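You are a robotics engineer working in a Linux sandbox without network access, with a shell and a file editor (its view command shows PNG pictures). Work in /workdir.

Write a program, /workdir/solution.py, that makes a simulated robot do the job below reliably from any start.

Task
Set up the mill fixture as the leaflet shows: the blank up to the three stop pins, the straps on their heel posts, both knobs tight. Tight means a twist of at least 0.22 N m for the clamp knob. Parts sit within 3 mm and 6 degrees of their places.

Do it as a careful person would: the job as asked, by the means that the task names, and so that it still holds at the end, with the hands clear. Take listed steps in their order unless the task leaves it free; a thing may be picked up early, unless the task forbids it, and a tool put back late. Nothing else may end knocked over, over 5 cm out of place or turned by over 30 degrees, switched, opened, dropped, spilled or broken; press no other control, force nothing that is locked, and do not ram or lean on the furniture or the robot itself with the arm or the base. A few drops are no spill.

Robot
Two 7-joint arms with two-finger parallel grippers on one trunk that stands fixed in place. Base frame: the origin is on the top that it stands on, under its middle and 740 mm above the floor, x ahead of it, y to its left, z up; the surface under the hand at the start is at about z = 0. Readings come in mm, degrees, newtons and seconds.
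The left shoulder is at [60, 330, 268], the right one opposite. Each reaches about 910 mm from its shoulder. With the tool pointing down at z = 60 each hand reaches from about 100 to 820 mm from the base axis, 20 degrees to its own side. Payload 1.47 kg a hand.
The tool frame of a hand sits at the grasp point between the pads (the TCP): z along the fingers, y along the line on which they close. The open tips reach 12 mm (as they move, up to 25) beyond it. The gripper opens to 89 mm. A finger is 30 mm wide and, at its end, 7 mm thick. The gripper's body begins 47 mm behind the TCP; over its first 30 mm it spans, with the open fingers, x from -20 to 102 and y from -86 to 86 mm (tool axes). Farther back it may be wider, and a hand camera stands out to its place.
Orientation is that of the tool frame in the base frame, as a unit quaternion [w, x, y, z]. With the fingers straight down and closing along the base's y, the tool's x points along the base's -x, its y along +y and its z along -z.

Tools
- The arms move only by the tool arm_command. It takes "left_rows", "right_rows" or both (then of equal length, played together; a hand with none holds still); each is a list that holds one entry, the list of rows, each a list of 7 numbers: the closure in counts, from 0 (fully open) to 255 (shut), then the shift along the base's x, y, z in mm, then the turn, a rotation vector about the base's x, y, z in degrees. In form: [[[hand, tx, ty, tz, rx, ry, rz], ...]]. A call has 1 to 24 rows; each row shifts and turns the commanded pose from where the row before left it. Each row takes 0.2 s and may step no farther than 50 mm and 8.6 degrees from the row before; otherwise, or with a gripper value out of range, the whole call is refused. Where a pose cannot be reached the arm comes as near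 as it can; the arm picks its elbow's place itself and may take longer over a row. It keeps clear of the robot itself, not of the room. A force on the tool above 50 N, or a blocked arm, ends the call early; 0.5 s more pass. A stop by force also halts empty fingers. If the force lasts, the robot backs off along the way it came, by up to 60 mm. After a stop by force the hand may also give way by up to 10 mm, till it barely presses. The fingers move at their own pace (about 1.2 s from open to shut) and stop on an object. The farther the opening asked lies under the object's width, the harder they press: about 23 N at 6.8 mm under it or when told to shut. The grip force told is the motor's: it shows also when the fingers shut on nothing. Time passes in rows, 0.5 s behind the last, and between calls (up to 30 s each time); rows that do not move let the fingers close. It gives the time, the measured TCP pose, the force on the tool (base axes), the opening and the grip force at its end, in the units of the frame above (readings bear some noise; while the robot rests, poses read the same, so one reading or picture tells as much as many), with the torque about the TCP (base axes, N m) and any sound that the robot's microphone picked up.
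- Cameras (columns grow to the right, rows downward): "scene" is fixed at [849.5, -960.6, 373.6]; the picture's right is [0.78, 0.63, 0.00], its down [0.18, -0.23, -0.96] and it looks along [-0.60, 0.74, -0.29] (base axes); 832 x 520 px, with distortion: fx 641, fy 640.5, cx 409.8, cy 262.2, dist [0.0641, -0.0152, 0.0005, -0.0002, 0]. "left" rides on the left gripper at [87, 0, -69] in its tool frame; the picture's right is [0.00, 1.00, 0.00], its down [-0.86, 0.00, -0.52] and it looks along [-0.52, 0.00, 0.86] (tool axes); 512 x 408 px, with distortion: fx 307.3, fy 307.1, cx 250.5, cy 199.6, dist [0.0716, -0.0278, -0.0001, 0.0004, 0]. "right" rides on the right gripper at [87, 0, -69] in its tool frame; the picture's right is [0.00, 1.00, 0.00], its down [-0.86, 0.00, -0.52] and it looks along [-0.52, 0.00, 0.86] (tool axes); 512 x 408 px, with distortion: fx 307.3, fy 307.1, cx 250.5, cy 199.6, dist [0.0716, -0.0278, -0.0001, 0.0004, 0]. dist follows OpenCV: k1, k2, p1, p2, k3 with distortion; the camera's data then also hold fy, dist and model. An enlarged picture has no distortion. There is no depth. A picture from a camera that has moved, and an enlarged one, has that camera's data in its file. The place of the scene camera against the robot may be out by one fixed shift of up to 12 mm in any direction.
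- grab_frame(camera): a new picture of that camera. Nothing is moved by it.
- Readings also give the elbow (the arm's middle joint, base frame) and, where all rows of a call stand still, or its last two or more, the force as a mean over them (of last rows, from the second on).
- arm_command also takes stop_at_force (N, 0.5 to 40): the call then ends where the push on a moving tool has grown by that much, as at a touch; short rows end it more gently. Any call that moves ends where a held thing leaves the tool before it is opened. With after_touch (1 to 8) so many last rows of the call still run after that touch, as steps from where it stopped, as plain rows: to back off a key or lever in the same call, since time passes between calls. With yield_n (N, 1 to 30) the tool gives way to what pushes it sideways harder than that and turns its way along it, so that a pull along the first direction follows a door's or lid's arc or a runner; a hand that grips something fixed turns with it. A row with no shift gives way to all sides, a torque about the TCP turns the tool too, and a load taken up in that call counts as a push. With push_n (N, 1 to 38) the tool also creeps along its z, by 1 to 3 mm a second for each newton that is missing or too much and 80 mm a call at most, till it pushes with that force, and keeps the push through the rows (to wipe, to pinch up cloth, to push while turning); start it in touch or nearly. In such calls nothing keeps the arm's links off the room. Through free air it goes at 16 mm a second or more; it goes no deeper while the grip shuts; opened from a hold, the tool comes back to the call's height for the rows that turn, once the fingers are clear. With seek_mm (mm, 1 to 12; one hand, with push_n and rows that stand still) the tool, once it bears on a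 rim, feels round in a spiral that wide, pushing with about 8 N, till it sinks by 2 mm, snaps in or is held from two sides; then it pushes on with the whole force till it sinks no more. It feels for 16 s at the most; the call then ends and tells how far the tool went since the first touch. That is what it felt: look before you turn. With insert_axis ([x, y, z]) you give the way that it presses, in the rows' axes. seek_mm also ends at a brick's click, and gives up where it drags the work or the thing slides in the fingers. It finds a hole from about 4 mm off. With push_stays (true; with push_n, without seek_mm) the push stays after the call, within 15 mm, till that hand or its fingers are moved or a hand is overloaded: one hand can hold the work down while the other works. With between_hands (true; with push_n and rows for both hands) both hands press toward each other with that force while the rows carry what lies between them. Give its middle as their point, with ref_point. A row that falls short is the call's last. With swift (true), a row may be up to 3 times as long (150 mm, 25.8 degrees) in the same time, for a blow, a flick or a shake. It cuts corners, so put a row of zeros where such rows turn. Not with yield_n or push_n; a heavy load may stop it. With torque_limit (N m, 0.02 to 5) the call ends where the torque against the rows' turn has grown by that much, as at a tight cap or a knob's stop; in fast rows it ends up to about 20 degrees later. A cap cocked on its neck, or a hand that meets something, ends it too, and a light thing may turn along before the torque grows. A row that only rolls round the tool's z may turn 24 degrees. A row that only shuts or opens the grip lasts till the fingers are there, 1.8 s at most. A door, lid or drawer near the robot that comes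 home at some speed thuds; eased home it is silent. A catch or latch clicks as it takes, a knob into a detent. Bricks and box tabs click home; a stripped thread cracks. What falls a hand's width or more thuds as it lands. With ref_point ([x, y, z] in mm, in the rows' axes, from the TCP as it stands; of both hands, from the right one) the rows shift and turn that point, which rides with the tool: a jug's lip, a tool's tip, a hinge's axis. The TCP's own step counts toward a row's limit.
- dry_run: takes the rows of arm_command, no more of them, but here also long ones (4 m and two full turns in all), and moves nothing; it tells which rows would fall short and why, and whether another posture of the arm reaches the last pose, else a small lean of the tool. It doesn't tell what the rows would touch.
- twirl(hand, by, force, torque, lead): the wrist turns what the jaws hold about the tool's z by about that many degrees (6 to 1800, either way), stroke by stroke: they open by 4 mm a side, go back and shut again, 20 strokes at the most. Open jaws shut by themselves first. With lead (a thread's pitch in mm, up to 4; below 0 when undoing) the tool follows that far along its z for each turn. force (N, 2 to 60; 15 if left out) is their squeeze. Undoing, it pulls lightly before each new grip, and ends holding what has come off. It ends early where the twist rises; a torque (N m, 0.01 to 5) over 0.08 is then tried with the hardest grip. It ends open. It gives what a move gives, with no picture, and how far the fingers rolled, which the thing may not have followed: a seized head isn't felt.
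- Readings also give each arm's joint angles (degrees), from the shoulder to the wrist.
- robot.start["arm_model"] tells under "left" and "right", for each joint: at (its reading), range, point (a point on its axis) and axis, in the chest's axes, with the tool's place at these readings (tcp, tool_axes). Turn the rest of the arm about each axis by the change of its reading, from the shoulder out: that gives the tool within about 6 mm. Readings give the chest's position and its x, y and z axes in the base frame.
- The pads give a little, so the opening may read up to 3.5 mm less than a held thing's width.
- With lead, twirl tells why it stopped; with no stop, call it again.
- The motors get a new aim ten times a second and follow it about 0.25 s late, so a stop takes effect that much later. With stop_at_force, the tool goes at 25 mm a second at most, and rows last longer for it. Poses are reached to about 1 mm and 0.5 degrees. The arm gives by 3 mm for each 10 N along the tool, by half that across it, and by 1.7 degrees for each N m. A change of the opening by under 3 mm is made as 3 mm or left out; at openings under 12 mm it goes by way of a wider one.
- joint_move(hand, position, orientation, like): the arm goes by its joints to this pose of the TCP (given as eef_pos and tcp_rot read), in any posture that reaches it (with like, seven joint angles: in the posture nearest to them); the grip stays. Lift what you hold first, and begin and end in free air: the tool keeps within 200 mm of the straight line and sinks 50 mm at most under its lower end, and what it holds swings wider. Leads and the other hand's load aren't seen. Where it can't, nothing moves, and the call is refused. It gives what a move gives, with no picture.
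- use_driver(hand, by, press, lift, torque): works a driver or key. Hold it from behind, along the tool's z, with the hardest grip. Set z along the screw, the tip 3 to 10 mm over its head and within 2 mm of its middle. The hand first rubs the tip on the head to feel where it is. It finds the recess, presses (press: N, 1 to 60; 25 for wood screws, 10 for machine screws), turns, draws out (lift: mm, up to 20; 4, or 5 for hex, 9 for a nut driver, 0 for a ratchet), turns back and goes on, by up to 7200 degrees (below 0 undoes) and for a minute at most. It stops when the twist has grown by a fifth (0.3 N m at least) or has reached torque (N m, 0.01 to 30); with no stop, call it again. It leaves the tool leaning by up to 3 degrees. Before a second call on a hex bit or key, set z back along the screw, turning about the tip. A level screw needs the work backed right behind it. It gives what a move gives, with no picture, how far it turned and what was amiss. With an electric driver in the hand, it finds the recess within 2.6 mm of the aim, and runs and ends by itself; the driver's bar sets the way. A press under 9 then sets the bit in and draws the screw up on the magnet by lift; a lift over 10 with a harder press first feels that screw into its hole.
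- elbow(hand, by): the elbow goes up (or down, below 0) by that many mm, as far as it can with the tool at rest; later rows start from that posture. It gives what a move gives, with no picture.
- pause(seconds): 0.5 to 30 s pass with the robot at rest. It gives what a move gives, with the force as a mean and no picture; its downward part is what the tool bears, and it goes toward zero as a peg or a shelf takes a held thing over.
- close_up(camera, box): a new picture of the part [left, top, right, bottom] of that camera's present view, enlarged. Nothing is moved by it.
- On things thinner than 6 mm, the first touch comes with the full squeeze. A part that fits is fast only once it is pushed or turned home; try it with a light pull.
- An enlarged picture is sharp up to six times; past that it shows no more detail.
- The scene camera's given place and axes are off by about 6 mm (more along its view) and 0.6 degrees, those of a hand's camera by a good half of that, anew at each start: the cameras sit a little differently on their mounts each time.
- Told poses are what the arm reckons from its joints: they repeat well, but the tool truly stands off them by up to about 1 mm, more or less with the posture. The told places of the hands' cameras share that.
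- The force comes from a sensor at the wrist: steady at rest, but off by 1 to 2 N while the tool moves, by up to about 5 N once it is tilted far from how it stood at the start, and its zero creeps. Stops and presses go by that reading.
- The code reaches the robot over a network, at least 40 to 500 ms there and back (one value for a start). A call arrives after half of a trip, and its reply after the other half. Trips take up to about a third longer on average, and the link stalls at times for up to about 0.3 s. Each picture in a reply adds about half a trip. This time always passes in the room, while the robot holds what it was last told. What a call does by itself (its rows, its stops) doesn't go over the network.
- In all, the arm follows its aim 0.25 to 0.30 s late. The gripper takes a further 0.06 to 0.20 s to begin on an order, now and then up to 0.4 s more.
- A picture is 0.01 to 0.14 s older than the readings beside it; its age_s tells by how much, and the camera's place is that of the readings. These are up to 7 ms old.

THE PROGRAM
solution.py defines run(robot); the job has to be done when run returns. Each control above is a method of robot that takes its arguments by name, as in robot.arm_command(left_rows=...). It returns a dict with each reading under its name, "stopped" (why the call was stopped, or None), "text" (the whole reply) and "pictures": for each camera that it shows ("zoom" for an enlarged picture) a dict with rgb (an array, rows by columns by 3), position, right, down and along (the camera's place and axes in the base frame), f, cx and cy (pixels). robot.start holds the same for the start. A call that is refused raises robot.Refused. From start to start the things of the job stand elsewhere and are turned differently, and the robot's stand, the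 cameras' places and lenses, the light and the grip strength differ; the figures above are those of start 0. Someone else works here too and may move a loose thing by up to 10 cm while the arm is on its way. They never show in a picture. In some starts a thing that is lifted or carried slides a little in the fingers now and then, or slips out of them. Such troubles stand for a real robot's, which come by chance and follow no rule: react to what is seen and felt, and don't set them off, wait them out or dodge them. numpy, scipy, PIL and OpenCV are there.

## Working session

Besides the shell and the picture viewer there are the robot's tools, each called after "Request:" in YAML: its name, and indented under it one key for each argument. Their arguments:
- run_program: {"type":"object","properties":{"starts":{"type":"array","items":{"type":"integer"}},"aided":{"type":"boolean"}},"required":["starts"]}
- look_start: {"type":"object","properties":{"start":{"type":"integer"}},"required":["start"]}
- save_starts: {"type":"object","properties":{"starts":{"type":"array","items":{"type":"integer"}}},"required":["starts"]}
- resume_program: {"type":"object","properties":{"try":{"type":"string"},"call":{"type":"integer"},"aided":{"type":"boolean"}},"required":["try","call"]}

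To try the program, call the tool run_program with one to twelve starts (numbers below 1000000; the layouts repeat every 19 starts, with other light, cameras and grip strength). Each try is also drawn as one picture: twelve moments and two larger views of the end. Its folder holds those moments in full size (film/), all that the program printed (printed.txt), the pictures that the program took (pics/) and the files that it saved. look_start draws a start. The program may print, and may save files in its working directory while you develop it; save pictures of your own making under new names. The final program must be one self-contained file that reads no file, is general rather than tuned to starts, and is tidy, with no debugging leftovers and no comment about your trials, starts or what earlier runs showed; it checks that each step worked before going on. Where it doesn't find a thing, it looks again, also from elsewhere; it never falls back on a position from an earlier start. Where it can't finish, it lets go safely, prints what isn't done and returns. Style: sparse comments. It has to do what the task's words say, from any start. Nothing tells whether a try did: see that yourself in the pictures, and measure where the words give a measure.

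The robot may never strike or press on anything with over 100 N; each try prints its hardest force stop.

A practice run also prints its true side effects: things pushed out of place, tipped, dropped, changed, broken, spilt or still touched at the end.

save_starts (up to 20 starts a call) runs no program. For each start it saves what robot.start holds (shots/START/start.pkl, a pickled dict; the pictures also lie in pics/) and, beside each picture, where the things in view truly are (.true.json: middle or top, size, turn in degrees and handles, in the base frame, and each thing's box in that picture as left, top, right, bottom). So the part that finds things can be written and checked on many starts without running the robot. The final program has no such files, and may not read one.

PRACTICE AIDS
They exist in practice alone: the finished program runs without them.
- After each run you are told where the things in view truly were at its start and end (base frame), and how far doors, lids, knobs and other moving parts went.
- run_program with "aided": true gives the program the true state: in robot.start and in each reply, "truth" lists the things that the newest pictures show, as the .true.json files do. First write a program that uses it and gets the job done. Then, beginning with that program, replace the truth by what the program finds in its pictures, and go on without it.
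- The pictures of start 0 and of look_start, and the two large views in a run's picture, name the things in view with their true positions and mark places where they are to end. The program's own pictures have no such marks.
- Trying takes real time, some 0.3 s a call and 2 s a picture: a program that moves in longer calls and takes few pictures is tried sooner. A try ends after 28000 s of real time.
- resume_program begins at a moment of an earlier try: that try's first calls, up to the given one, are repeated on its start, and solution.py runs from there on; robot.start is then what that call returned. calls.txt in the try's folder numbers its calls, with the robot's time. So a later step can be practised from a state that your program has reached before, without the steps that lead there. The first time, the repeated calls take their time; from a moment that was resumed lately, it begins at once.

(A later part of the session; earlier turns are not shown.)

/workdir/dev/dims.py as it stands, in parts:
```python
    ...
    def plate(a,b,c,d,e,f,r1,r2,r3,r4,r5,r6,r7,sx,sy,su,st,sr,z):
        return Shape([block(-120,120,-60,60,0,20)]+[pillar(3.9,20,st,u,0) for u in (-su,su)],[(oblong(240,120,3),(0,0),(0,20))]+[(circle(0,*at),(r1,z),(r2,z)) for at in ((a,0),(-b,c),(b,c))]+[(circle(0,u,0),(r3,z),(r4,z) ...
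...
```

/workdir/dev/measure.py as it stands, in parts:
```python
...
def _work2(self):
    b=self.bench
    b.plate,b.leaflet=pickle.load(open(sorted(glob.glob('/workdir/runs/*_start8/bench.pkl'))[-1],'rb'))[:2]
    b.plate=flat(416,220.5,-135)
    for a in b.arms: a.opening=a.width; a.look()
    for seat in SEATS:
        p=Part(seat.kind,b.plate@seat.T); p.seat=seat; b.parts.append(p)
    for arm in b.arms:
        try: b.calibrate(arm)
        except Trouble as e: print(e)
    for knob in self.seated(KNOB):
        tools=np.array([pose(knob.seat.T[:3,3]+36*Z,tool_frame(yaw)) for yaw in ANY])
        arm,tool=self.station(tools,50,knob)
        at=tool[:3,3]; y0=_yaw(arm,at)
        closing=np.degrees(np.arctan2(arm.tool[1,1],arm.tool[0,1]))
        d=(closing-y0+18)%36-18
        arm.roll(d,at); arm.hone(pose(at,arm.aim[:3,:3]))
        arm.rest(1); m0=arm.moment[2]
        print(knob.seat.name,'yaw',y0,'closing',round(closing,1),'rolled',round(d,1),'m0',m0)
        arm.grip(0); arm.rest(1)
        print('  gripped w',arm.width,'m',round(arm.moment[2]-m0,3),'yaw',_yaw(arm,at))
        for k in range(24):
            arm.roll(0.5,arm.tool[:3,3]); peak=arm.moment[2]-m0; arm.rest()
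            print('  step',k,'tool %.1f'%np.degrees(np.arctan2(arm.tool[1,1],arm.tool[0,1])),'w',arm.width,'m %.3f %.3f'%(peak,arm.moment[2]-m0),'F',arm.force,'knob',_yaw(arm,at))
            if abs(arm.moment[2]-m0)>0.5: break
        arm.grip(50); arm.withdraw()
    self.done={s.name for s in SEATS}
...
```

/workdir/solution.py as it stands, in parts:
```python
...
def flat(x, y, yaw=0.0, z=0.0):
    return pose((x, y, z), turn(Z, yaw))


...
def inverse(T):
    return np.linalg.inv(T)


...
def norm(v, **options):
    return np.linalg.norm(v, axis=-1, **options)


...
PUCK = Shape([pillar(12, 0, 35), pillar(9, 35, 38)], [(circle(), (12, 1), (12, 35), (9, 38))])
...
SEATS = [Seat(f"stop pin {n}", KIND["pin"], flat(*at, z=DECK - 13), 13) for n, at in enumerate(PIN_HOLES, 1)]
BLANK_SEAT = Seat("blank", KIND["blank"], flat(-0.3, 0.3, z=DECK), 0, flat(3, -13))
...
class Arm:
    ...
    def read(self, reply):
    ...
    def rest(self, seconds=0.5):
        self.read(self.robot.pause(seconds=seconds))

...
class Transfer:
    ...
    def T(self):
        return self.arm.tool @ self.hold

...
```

```bash
cd /workdir && python3 - <<'E'
s=open('dev/measure.py').read()
s=s.replace("    b.plate=flat(416,220.5,-135)\n","""    seen={}
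    for cam in ('scene','left','right'):
        t=b.arms[0].robot.grab_frame(camera=cam)['truth']
        for x in (t.get('things',t) if isinstance(t,dict) else t): seen[x['name']]=x
    blank,puck=seen['aluminium blank'],np.array(seen['height puck']['centre'][:2])
    ps=next(s for s in SEATS if s.kind.shape is PUCK)
    b.plate=min((flat(*blank['centre'][:2],blank['yaw']+d)@inverse(flat(*BLANK_SEAT.T[:2,3],0)) for d in (0,180)),key=lambda T:norm((T@ps.T)[:2,3]-puck))
    log('plate',fmt(b.plate),norm((b.plate@ps.T)[:2,3]-puck))
""")
s=s.replace("range(24)","range(8)")
s=s.replace("peak=arm.moment[2]-m0; arm.rest()","peak=arm.moment[2]-m0")
s=s.replace("'m %.3f %.3f'%(peak,arm.moment[2]-m0),'F',arm.force,","'m %.2f'%peak,")
open('dev/measure.py','w').write(s)
E
cp runs/035_start217/solution.py solution.py
for d in runs/033_* runs/034_*; do echo $d $(tail -1 $d/calls.txt); done; grep -n "^def flat" -A3 tmp/clean_033.py; grep -n "^BLANK_SEAT\|^SEATS" -A3 tmp/clean_033.py
```

```text
runs/033_start209 629 1161.6 s arm_command
runs/033_start212 656 1422.5 s arm_command
runs/033_start216 717 1439.3 s arm_command
runs/033_start222 629 1413.9 s arm_command
runs/033_start223 660 1570.6 s arm_command
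runs/033_start224 661 1234.6 s arm_command
runs/034_start210 740 1669.6 s arm_command
runs/034_start211 785 1631.9 s arm_command
runs/034_start213 602 1337.3 s arm_command
runs/034_start214 637 1363.1 s arm_command
runs/034_start217 647 1216.6 s arm_command
runs/034_start218 644 1282.3 s arm_command
41:def flat(x, y, yaw=0.0, z=0.0):
42-    return pose((x, y, z), turn(Z, yaw))
43-
44-
526:SEATS = [Seat(f"stop pin {n}", KIND["pin"], flat(*at, z=DECK - 13), 13) for n, at in enumerate(PIN_HOLES, 1)]
527:BLANK_SEAT = Seat("blank", KIND["blank"], flat(-0.3, 0.3, z=DECK), 0, flat(3, -13))
528:SEATS += [BLANK_SEAT]
529:SEATS += [Seat(f"heel post {n}", KIND["post"], flat(*at, z=DECK - 13), 13) for n, at in enumerate(POST_HOLES, 1)]
530:SEATS += [Seat(f"strap {n}", KIND["strap"], flat(u, 0, yaw, DECK + 25), 21)
531-          for n, u, yaw in ((1, -66, 180), (2, 66, 0))]
532:SEATS += [Seat(f"knob {n}", KIND["knob"], flat(*at, z=DECK + 35), 3, pose(8 * Z))
533-          for n, at in enumerate(STUDS[::-1], 1)]
534:SEATS += [Seat("height puck", KIND["puck"], flat(*POCKET, z=DECK - 16), 16)]
535-
536-
537-class Part:
```

Request:
resume_program:
  try: "033_start209"
  call: 629
  aided: true

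```text
start 209: the program ran to its end; ended at 1281 s after 115 calls; force stops 0; side effects: none; picture: runs/037_start209/film.png
truly, at the start (base frame, mm): stop pin middle [117.0, -92.0, 16.0], turned -146.0 degrees; stop pin middle [71.0, -158.0, 16.0], turned 77.0 degrees; stop pin middle [189.0, -94.0, 16.0], turned -154.0 degrees; heel post middle [400.0, -114.0, 23.0], turned -160.0 degrees; heel post middle [205.0, -159.0, 23.0], turned -27.0 degrees; aluminium blank middle [236.0, -390.0, 13.0], turned 51.0 degrees; strap clamp middle [381.0, -454.0, 5.0], turned 87.0 degrees; strap clamp middle [568.0, -464.0, 5.0], turned -36.0 degrees; height puck middle [26.0, -126.0, 19.0], turned -139.0 degrees; clamp knob middle [507.0, -516.0, 12.0], turned -124.0 degrees; clamp knob middle [638.0, -334.0, 12.0], turned 65.0 degrees; fixture leaflet middle [627.0, -99.0, 133.0], turned -43.0 degrees; pin rack middle [267.0, -72.0, 11.0], turned -45.0 degrees
truly, at the end (base frame, mm): stop pin middle [420.0, -256.0, 23.0], turned -90.0 degrees; stop pin middle [451.0, -287.0, 23.0], turned 158.0 degrees; stop pin middle [382.0, -258.0, 23.0], turned -135.0 degrees; heel post middle [480.0, -356.0, 30.0], turned 156.0 degrees; heel post middle [352.0, -227.0, 30.0], turned -178.0 degrees; aluminium blank middle [416.0, -290.0, 33.0], turned 135.0 degrees; strap clamp middle [462.0, -338.0, 50.0], turned -45.0 degrees; strap clamp middle [370.0, -245.0, 50.0], turned 136.0 degrees; height puck middle [412.0, -347.0, 23.0], turned -87.0 degrees; clamp knob middle [460.0, -337.0, 66.0], turned -137.0 degrees; clamp knob middle [371.0, -245.0, 66.0], turned 78.0 degrees; pin rack middle [267.0, -72.0, 11.0], turned -45.0 degrees; fixture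 leaflet middle [627.0, -99.0, 133.0], turned -43.0 degrees
the left camera could not be set by the plate
knob 1 yaw -135.0 closing -164.6 rolled 6.4 m0 0.01
  gripped w 34.3 m -0.05 yaw -135.0
  step 0 tool -170.8 w 34.3 m 0.14 knob -135.0
  step 1 tool -171.1 w 34.3 m 0.30 knob -135.0
  step 2 tool -171.6 w 34.3 m 0.36 knob -135.0
  step 3 tool -172.1 w 34.3 m 0.37 knob -136.0
  step 4 tool -172.3 w 34.3 m 0.29 knob -136.0
  step 5 tool -172.7 w 34.8 m 0.33 knob -136.0
  step 6 tool -173.1 w 34.8 m 0.47 knob -136.0
  step 7 tool -173.7 w 34.8 m 0.42 knob -137.0
knob 2 yaw 81.0 closing -179.8 rolled -8.8 m0 0.02
  gripped w 34.3 m 0.08 yaw 81.0
  step 0 tool -171.2 w 34.3 m 0.15 knob 80.0
  step 1 tool -171.6 w 34.3 m 0.26 knob 80.0
  step 2 tool -172.0 w 34.3 m 0.25 knob 80.0
  step 3 tool -172.5 w 34.3 m 0.31 knob 79.0
  step 4 tool -172.9 w 34.3 m 0.29 knob 79.0
  step 5 tool -173.4 w 34.3 m 0.28 knob 79.0
  step 6 tool -173.8 w 34.3 m 0.20 knob 78.0
  step 7 tool -174.2 w 34.3 m 0.37 knob 78.0
The fixture is set up.
```

Request:
resume_program:
  try: "034_start213"
  call: 602
  aided: true

```text
start 213: the program ran to its end; ended at 1519 s after 130 calls; force stops 0; side effects: none; picture: runs/038_start213/film.png
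truly, at the start (base frame, mm): stop pin middle [808.0, 432.0, 16.0], turned 8.0 degrees; stop pin middle [635.0, 247.0, 16.0], turned 8.0 degrees; stop pin middle [452.0, 110.0, 16.0], turned 0.0 degrees; heel post middle [336.0, 78.0, 23.0], turned -21.0 degrees; heel post middle [510.0, 146.0, 23.0], turned 44.0 degrees; aluminium blank middle [466.0, 571.0, 13.0], turned -81.0 degrees; strap clamp middle [243.0, 53.0, 5.0], turned -135.0 degrees; strap clamp middle [83.0, 92.0, 5.0], turned -10.0 degrees; height puck middle [296.0, 270.0, 19.0], turned -165.0 degrees; clamp knob middle [306.0, 10.0, 12.0], turned -94.0 degrees; clamp knob middle [194.0, 119.0, 12.0], turned 132.0 degrees; fixture leaflet middle [512.0, -36.0, 133.0], turned -133.0 degrees; pin rack middle [635.0, 369.0, 11.0], turned -135.0 degrees
truly, at the end (base frame, mm): stop pin middle [420.0, 186.0, 23.0], turned -157.0 degrees; stop pin middle [449.0, 254.0, 23.0], turned -112.0 degrees; stop pin middle [451.0, 217.0, 23.0], turned -38.0 degrees; heel post middle [480.0, 285.0, 30.0], turned 69.0 degrees; heel post middle [351.0, 156.0, 30.0], turned 151.0 degrees; aluminium blank middle [417.0, 221.0, 33.0], turned -135.0 degrees; strap clamp middle [463.0, 267.0, 50.0], turned 45.0 degrees; strap clamp middle [369.0, 174.0, 50.0], turned -135.0 degrees; height puck middle [361.0, 225.0, 23.0], turned -105.0 degrees; clamp knob middle [371.0, 174.0, 66.0], turned -81.0 degrees; clamp knob middle [460.0, 267.0, 66.0], turned 139.0 degrees; pin rack middle [635.0, 369.0, 11.0], turned -135.0 degrees; fixture leaflet middle [512.0, -36.0, 133.0], turned -133.0 degrees
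knob 1 yaw -79.0 closing -29.5 rolled 13.5 m0 -0.01
  gripped w 34.3 m 0.0 yaw -79.0
  step 0 tool -43.2 w 34.3 m 0.24 knob -79.0
  step 1 tool -43.5 w 34.3 m 0.15 knob -79.0
  step 2 tool -44.1 w 34.8 m 0.29 knob -79.0
  step 3 tool -44.4 w 34.3 m 0.25 knob -80.0
  step 4 tool -45.0 w 34.8 m 0.37 knob -80.0
  step 5 tool -45.5 w 34.8 m 0.35 knob -81.0
  step 6 tool -46.1 w 34.8 m 0.43 knob -81.0
  step 7 tool -46.5 w 34.8 m 0.31 knob -81.0
knob 2 yaw 142.0 closing -74.4 rolled -0.4 m0 0.03
  gripped w 34.3 m 0.04 yaw 142.0
  step 0 tool -74.0 w 34.3 m 0.19 knob 142.0
  step 1 tool -74.3 w 34.3 m 0.22 knob 142.0
  step 2 tool -74.6 w 34.3 m 0.15 knob 141.0
  step 3 tool -75.4 w 34.3 m 0.31 knob 141.0
  step 4 tool -75.9 w 34.3 m 0.25 knob 140.0
  step 5 tool -76.2 w 34.3 m 0.22 knob 140.0
  step 6 tool -76.8 w 34.3 m 0.34 knob 139.0
  step 7 tool -77.3 w 34.3 m 0.22 knob 139.0
The fixture is set up.
```

Request:
resume_program:
  try: "034_start214"
  call: 637
  aided: true

```text
start 214: the program ran to its end; ended at 1468 s after 66 calls; force stops 0; side effects: none; picture: runs/039_start214/film.png
truly, at the start (base frame, mm): stop pin middle [241.0, -67.0, 16.0], turned 172.0 degrees; stop pin middle [421.0, -4.0, 16.0], turned 160.0 degrees; stop pin middle [188.0, -103.0, 16.0], turned 115.0 degrees; heel post middle [537.0, -103.0, 23.0], turned -53.0 degrees; heel post middle [311.0, 88.0, 23.0], turned -161.0 degrees; aluminium blank middle [359.0, -359.0, 13.0], turned 85.0 degrees; strap clamp middle [643.0, -289.0, 5.0], turned -119.0 degrees; strap clamp middle [606.0, -201.0, 5.0], turned -28.0 degrees; height puck middle [462.0, -72.0, 19.0], turned -30.0 degrees; clamp knob middle [412.0, -100.0, 12.0], turned 115.0 degrees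; clamp knob middle [508.0, -519.0, 12.0], turned 40.0 degrees; fixture leaflet middle [625.0, -4.0, 133.0], turned -46.0 degrees; pin rack middle [267.0, -1.0, 11.0], turned -45.0 degrees
truly, at the end (base frame, mm): stop pin middle [420.0, -185.0, 23.0], turned -158.0 degrees; stop pin middle [451.0, -217.0, 23.0], turned 112.0 degrees; stop pin middle [382.0, -187.0, 23.0], turned 144.0 degrees; heel post middle [480.0, -285.0, 30.0], turned 7.0 degrees; heel post middle [352.0, -156.0, 30.0], turned -86.0 degrees; aluminium blank middle [416.0, -220.0, 33.0], turned 135.0 degrees; strap clamp middle [370.0, -174.0, 50.0], turned 135.0 degrees; strap clamp middle [462.0, -267.0, 50.0], turned -45.0 degrees; height puck middle [412.0, -276.0, 23.0], turned -164.0 degrees; clamp knob middle [462.0, -266.0, 66.0], turned 12.0 degrees; clamp knob middle [371.0, -174.0, 66.0], turned 84.0 degrees; fixture leaflet middle [625.0, -4.0, 133.0], turned -46.0 degrees; pin rack middle [267.0, -1.0, 11.0], turned -45.0 degrees
the hand found no way to the knob
Not done: stop pin 1, stop pin 2, stop pin 3, blank, heel post 1, heel post 2, strap 1, strap 2, knob 1, knob 2, height puck
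```

```bash
cd /workdir && head -c 200 solution.py; cp tmp/clean_033.py solution.py && cmp solution.py runs/034_start210/solution.py && echo restored; ls -d runs/03[5-9]* runs/04* 2>/dev/null; cat runs/039_start214/log.txt | cut -c1-260 | head -30; cat dev/measure.py; grep -n "TWIST\|PITCH" src/*.py
```

```text
exec(open('/workdir/dev/measure.py').read())
restored
runs/035_start217
runs/036_start217
runs/037_start209
runs/038_start213
runs/039_start214
[3 z0 t0 r1301] plate <416.0 -220.4 0.0 y-45.0 z(0.00 0.00 1.00)> 0.48626984445941457
[66 z22 t1466 r1394] PRINT the hand found no way to the knob
[66 z22 t1466 r1394] PRINT Not done: stop pin 1, stop pin 2, stop pin 3, blank, heel post 1, heel post 2, strap 1, strap 2, knob 1, knob 2, height puck
exec(open('/workdir/dev/main.py').read())
def _yaw(arm,at):
    r=arm.robot.grab_frame(camera=arm.side); t=r['truth']
    if isinstance(t,dict): t=t.get('things',t)
    ks=[x for x in t if 'knob' in x['name']]
    k=min(ks,key=lambda x:np.hypot(*(np.array(x['centre'][:2])-at[:2])))
    return k['yaw'] if np.hypot(*(np.array(k['centre'][:2])-at[:2]))<10 else None
def _work2(self):
    b=self.bench
    b.plate,b.leaflet=pickle.load(open(sorted(glob.glob('/workdir/runs/*_start8/bench.pkl'))[-1],'rb'))[:2]
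    seen={}
    for cam in ('scene','left','right'):
        t=b.arms[0].robot.grab_frame(camera=cam)['truth']
        for x in (t.get('things',t) if isinstance(t,dict) else t): seen[x['name']]=x
    blank,puck=seen['aluminium blank'],np.array(seen['height puck']['centre'][:2])
    ps=next(s for s in SEATS if s.kind.shape is PUCK)
    b.plate=min((flat(*blank['centre'][:2],blank['yaw']+d)@inverse(flat(*BLANK_SEAT.T[:2,3],0)) for d in (0,180)),key=lambda T:norm((T@ps.T)[:2,3]-puck))
    log('plate',fmt(b.plate),norm((b.plate@ps.T)[:2,3]-puck))
    for a in b.arms: a.opening=a.width; a.look()
    for seat in SEATS:
        p=Part(seat.kind,b.plate@seat.T); p.seat=seat; b.parts.append(p)
    for arm in b.arms:
        try: b.calibrate(arm)
        except Trouble as e: print(e)
    for knob in self.seated(KNOB):
        tools=np.array([pose(knob.seat.T[:3,3]+36*Z,tool_frame(yaw)) for yaw in ANY])
        arm,tool=self.station(tools,50,knob)
        at=tool[:3,3]; y0=_yaw(arm,at)
        closing=np.degrees(np.arctan2(arm.tool[1,1],arm.tool[0,1]))
        d=(closing-y0+18)%36-18
        arm.roll(d,at); arm.hone(pose(at,arm.aim[:3,:3]))
        arm.rest(1); m0=arm.moment[2]
        print(knob.seat.name,'yaw',y0,'closing',round(closing,1),'rolled',round(d,1),'m0',m0)
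        arm.grip(0); arm.rest(1)
        print('  gripped w',arm.width,'m',round(arm.moment[2]-m0,3),'yaw',_yaw(arm,at))
        for k in range(8):
            arm.roll(0.5,arm.tool[:3,3]); peak=arm.moment[2]-m0
            print('  step',k,'tool %.1f'%np.degrees(np.arctan2(arm.tool[1,1],arm.tool[0,1])),'w',arm.width,'m %.2f'%peak,'knob',_yaw(arm,at))
            if abs(arm.moment[2]-m0)>0.5: break
        arm.grip(50); arm.withdraw()
    self.done={s.name for s in SEATS}
Job.work=_work2
src/80_job.py:3:PITCH = 1.25
src/80_job.py:4:TWIST = 0.32
src/80_job.py:140:            tight = arm.twirl(stroke, PITCH, TWIST)
```

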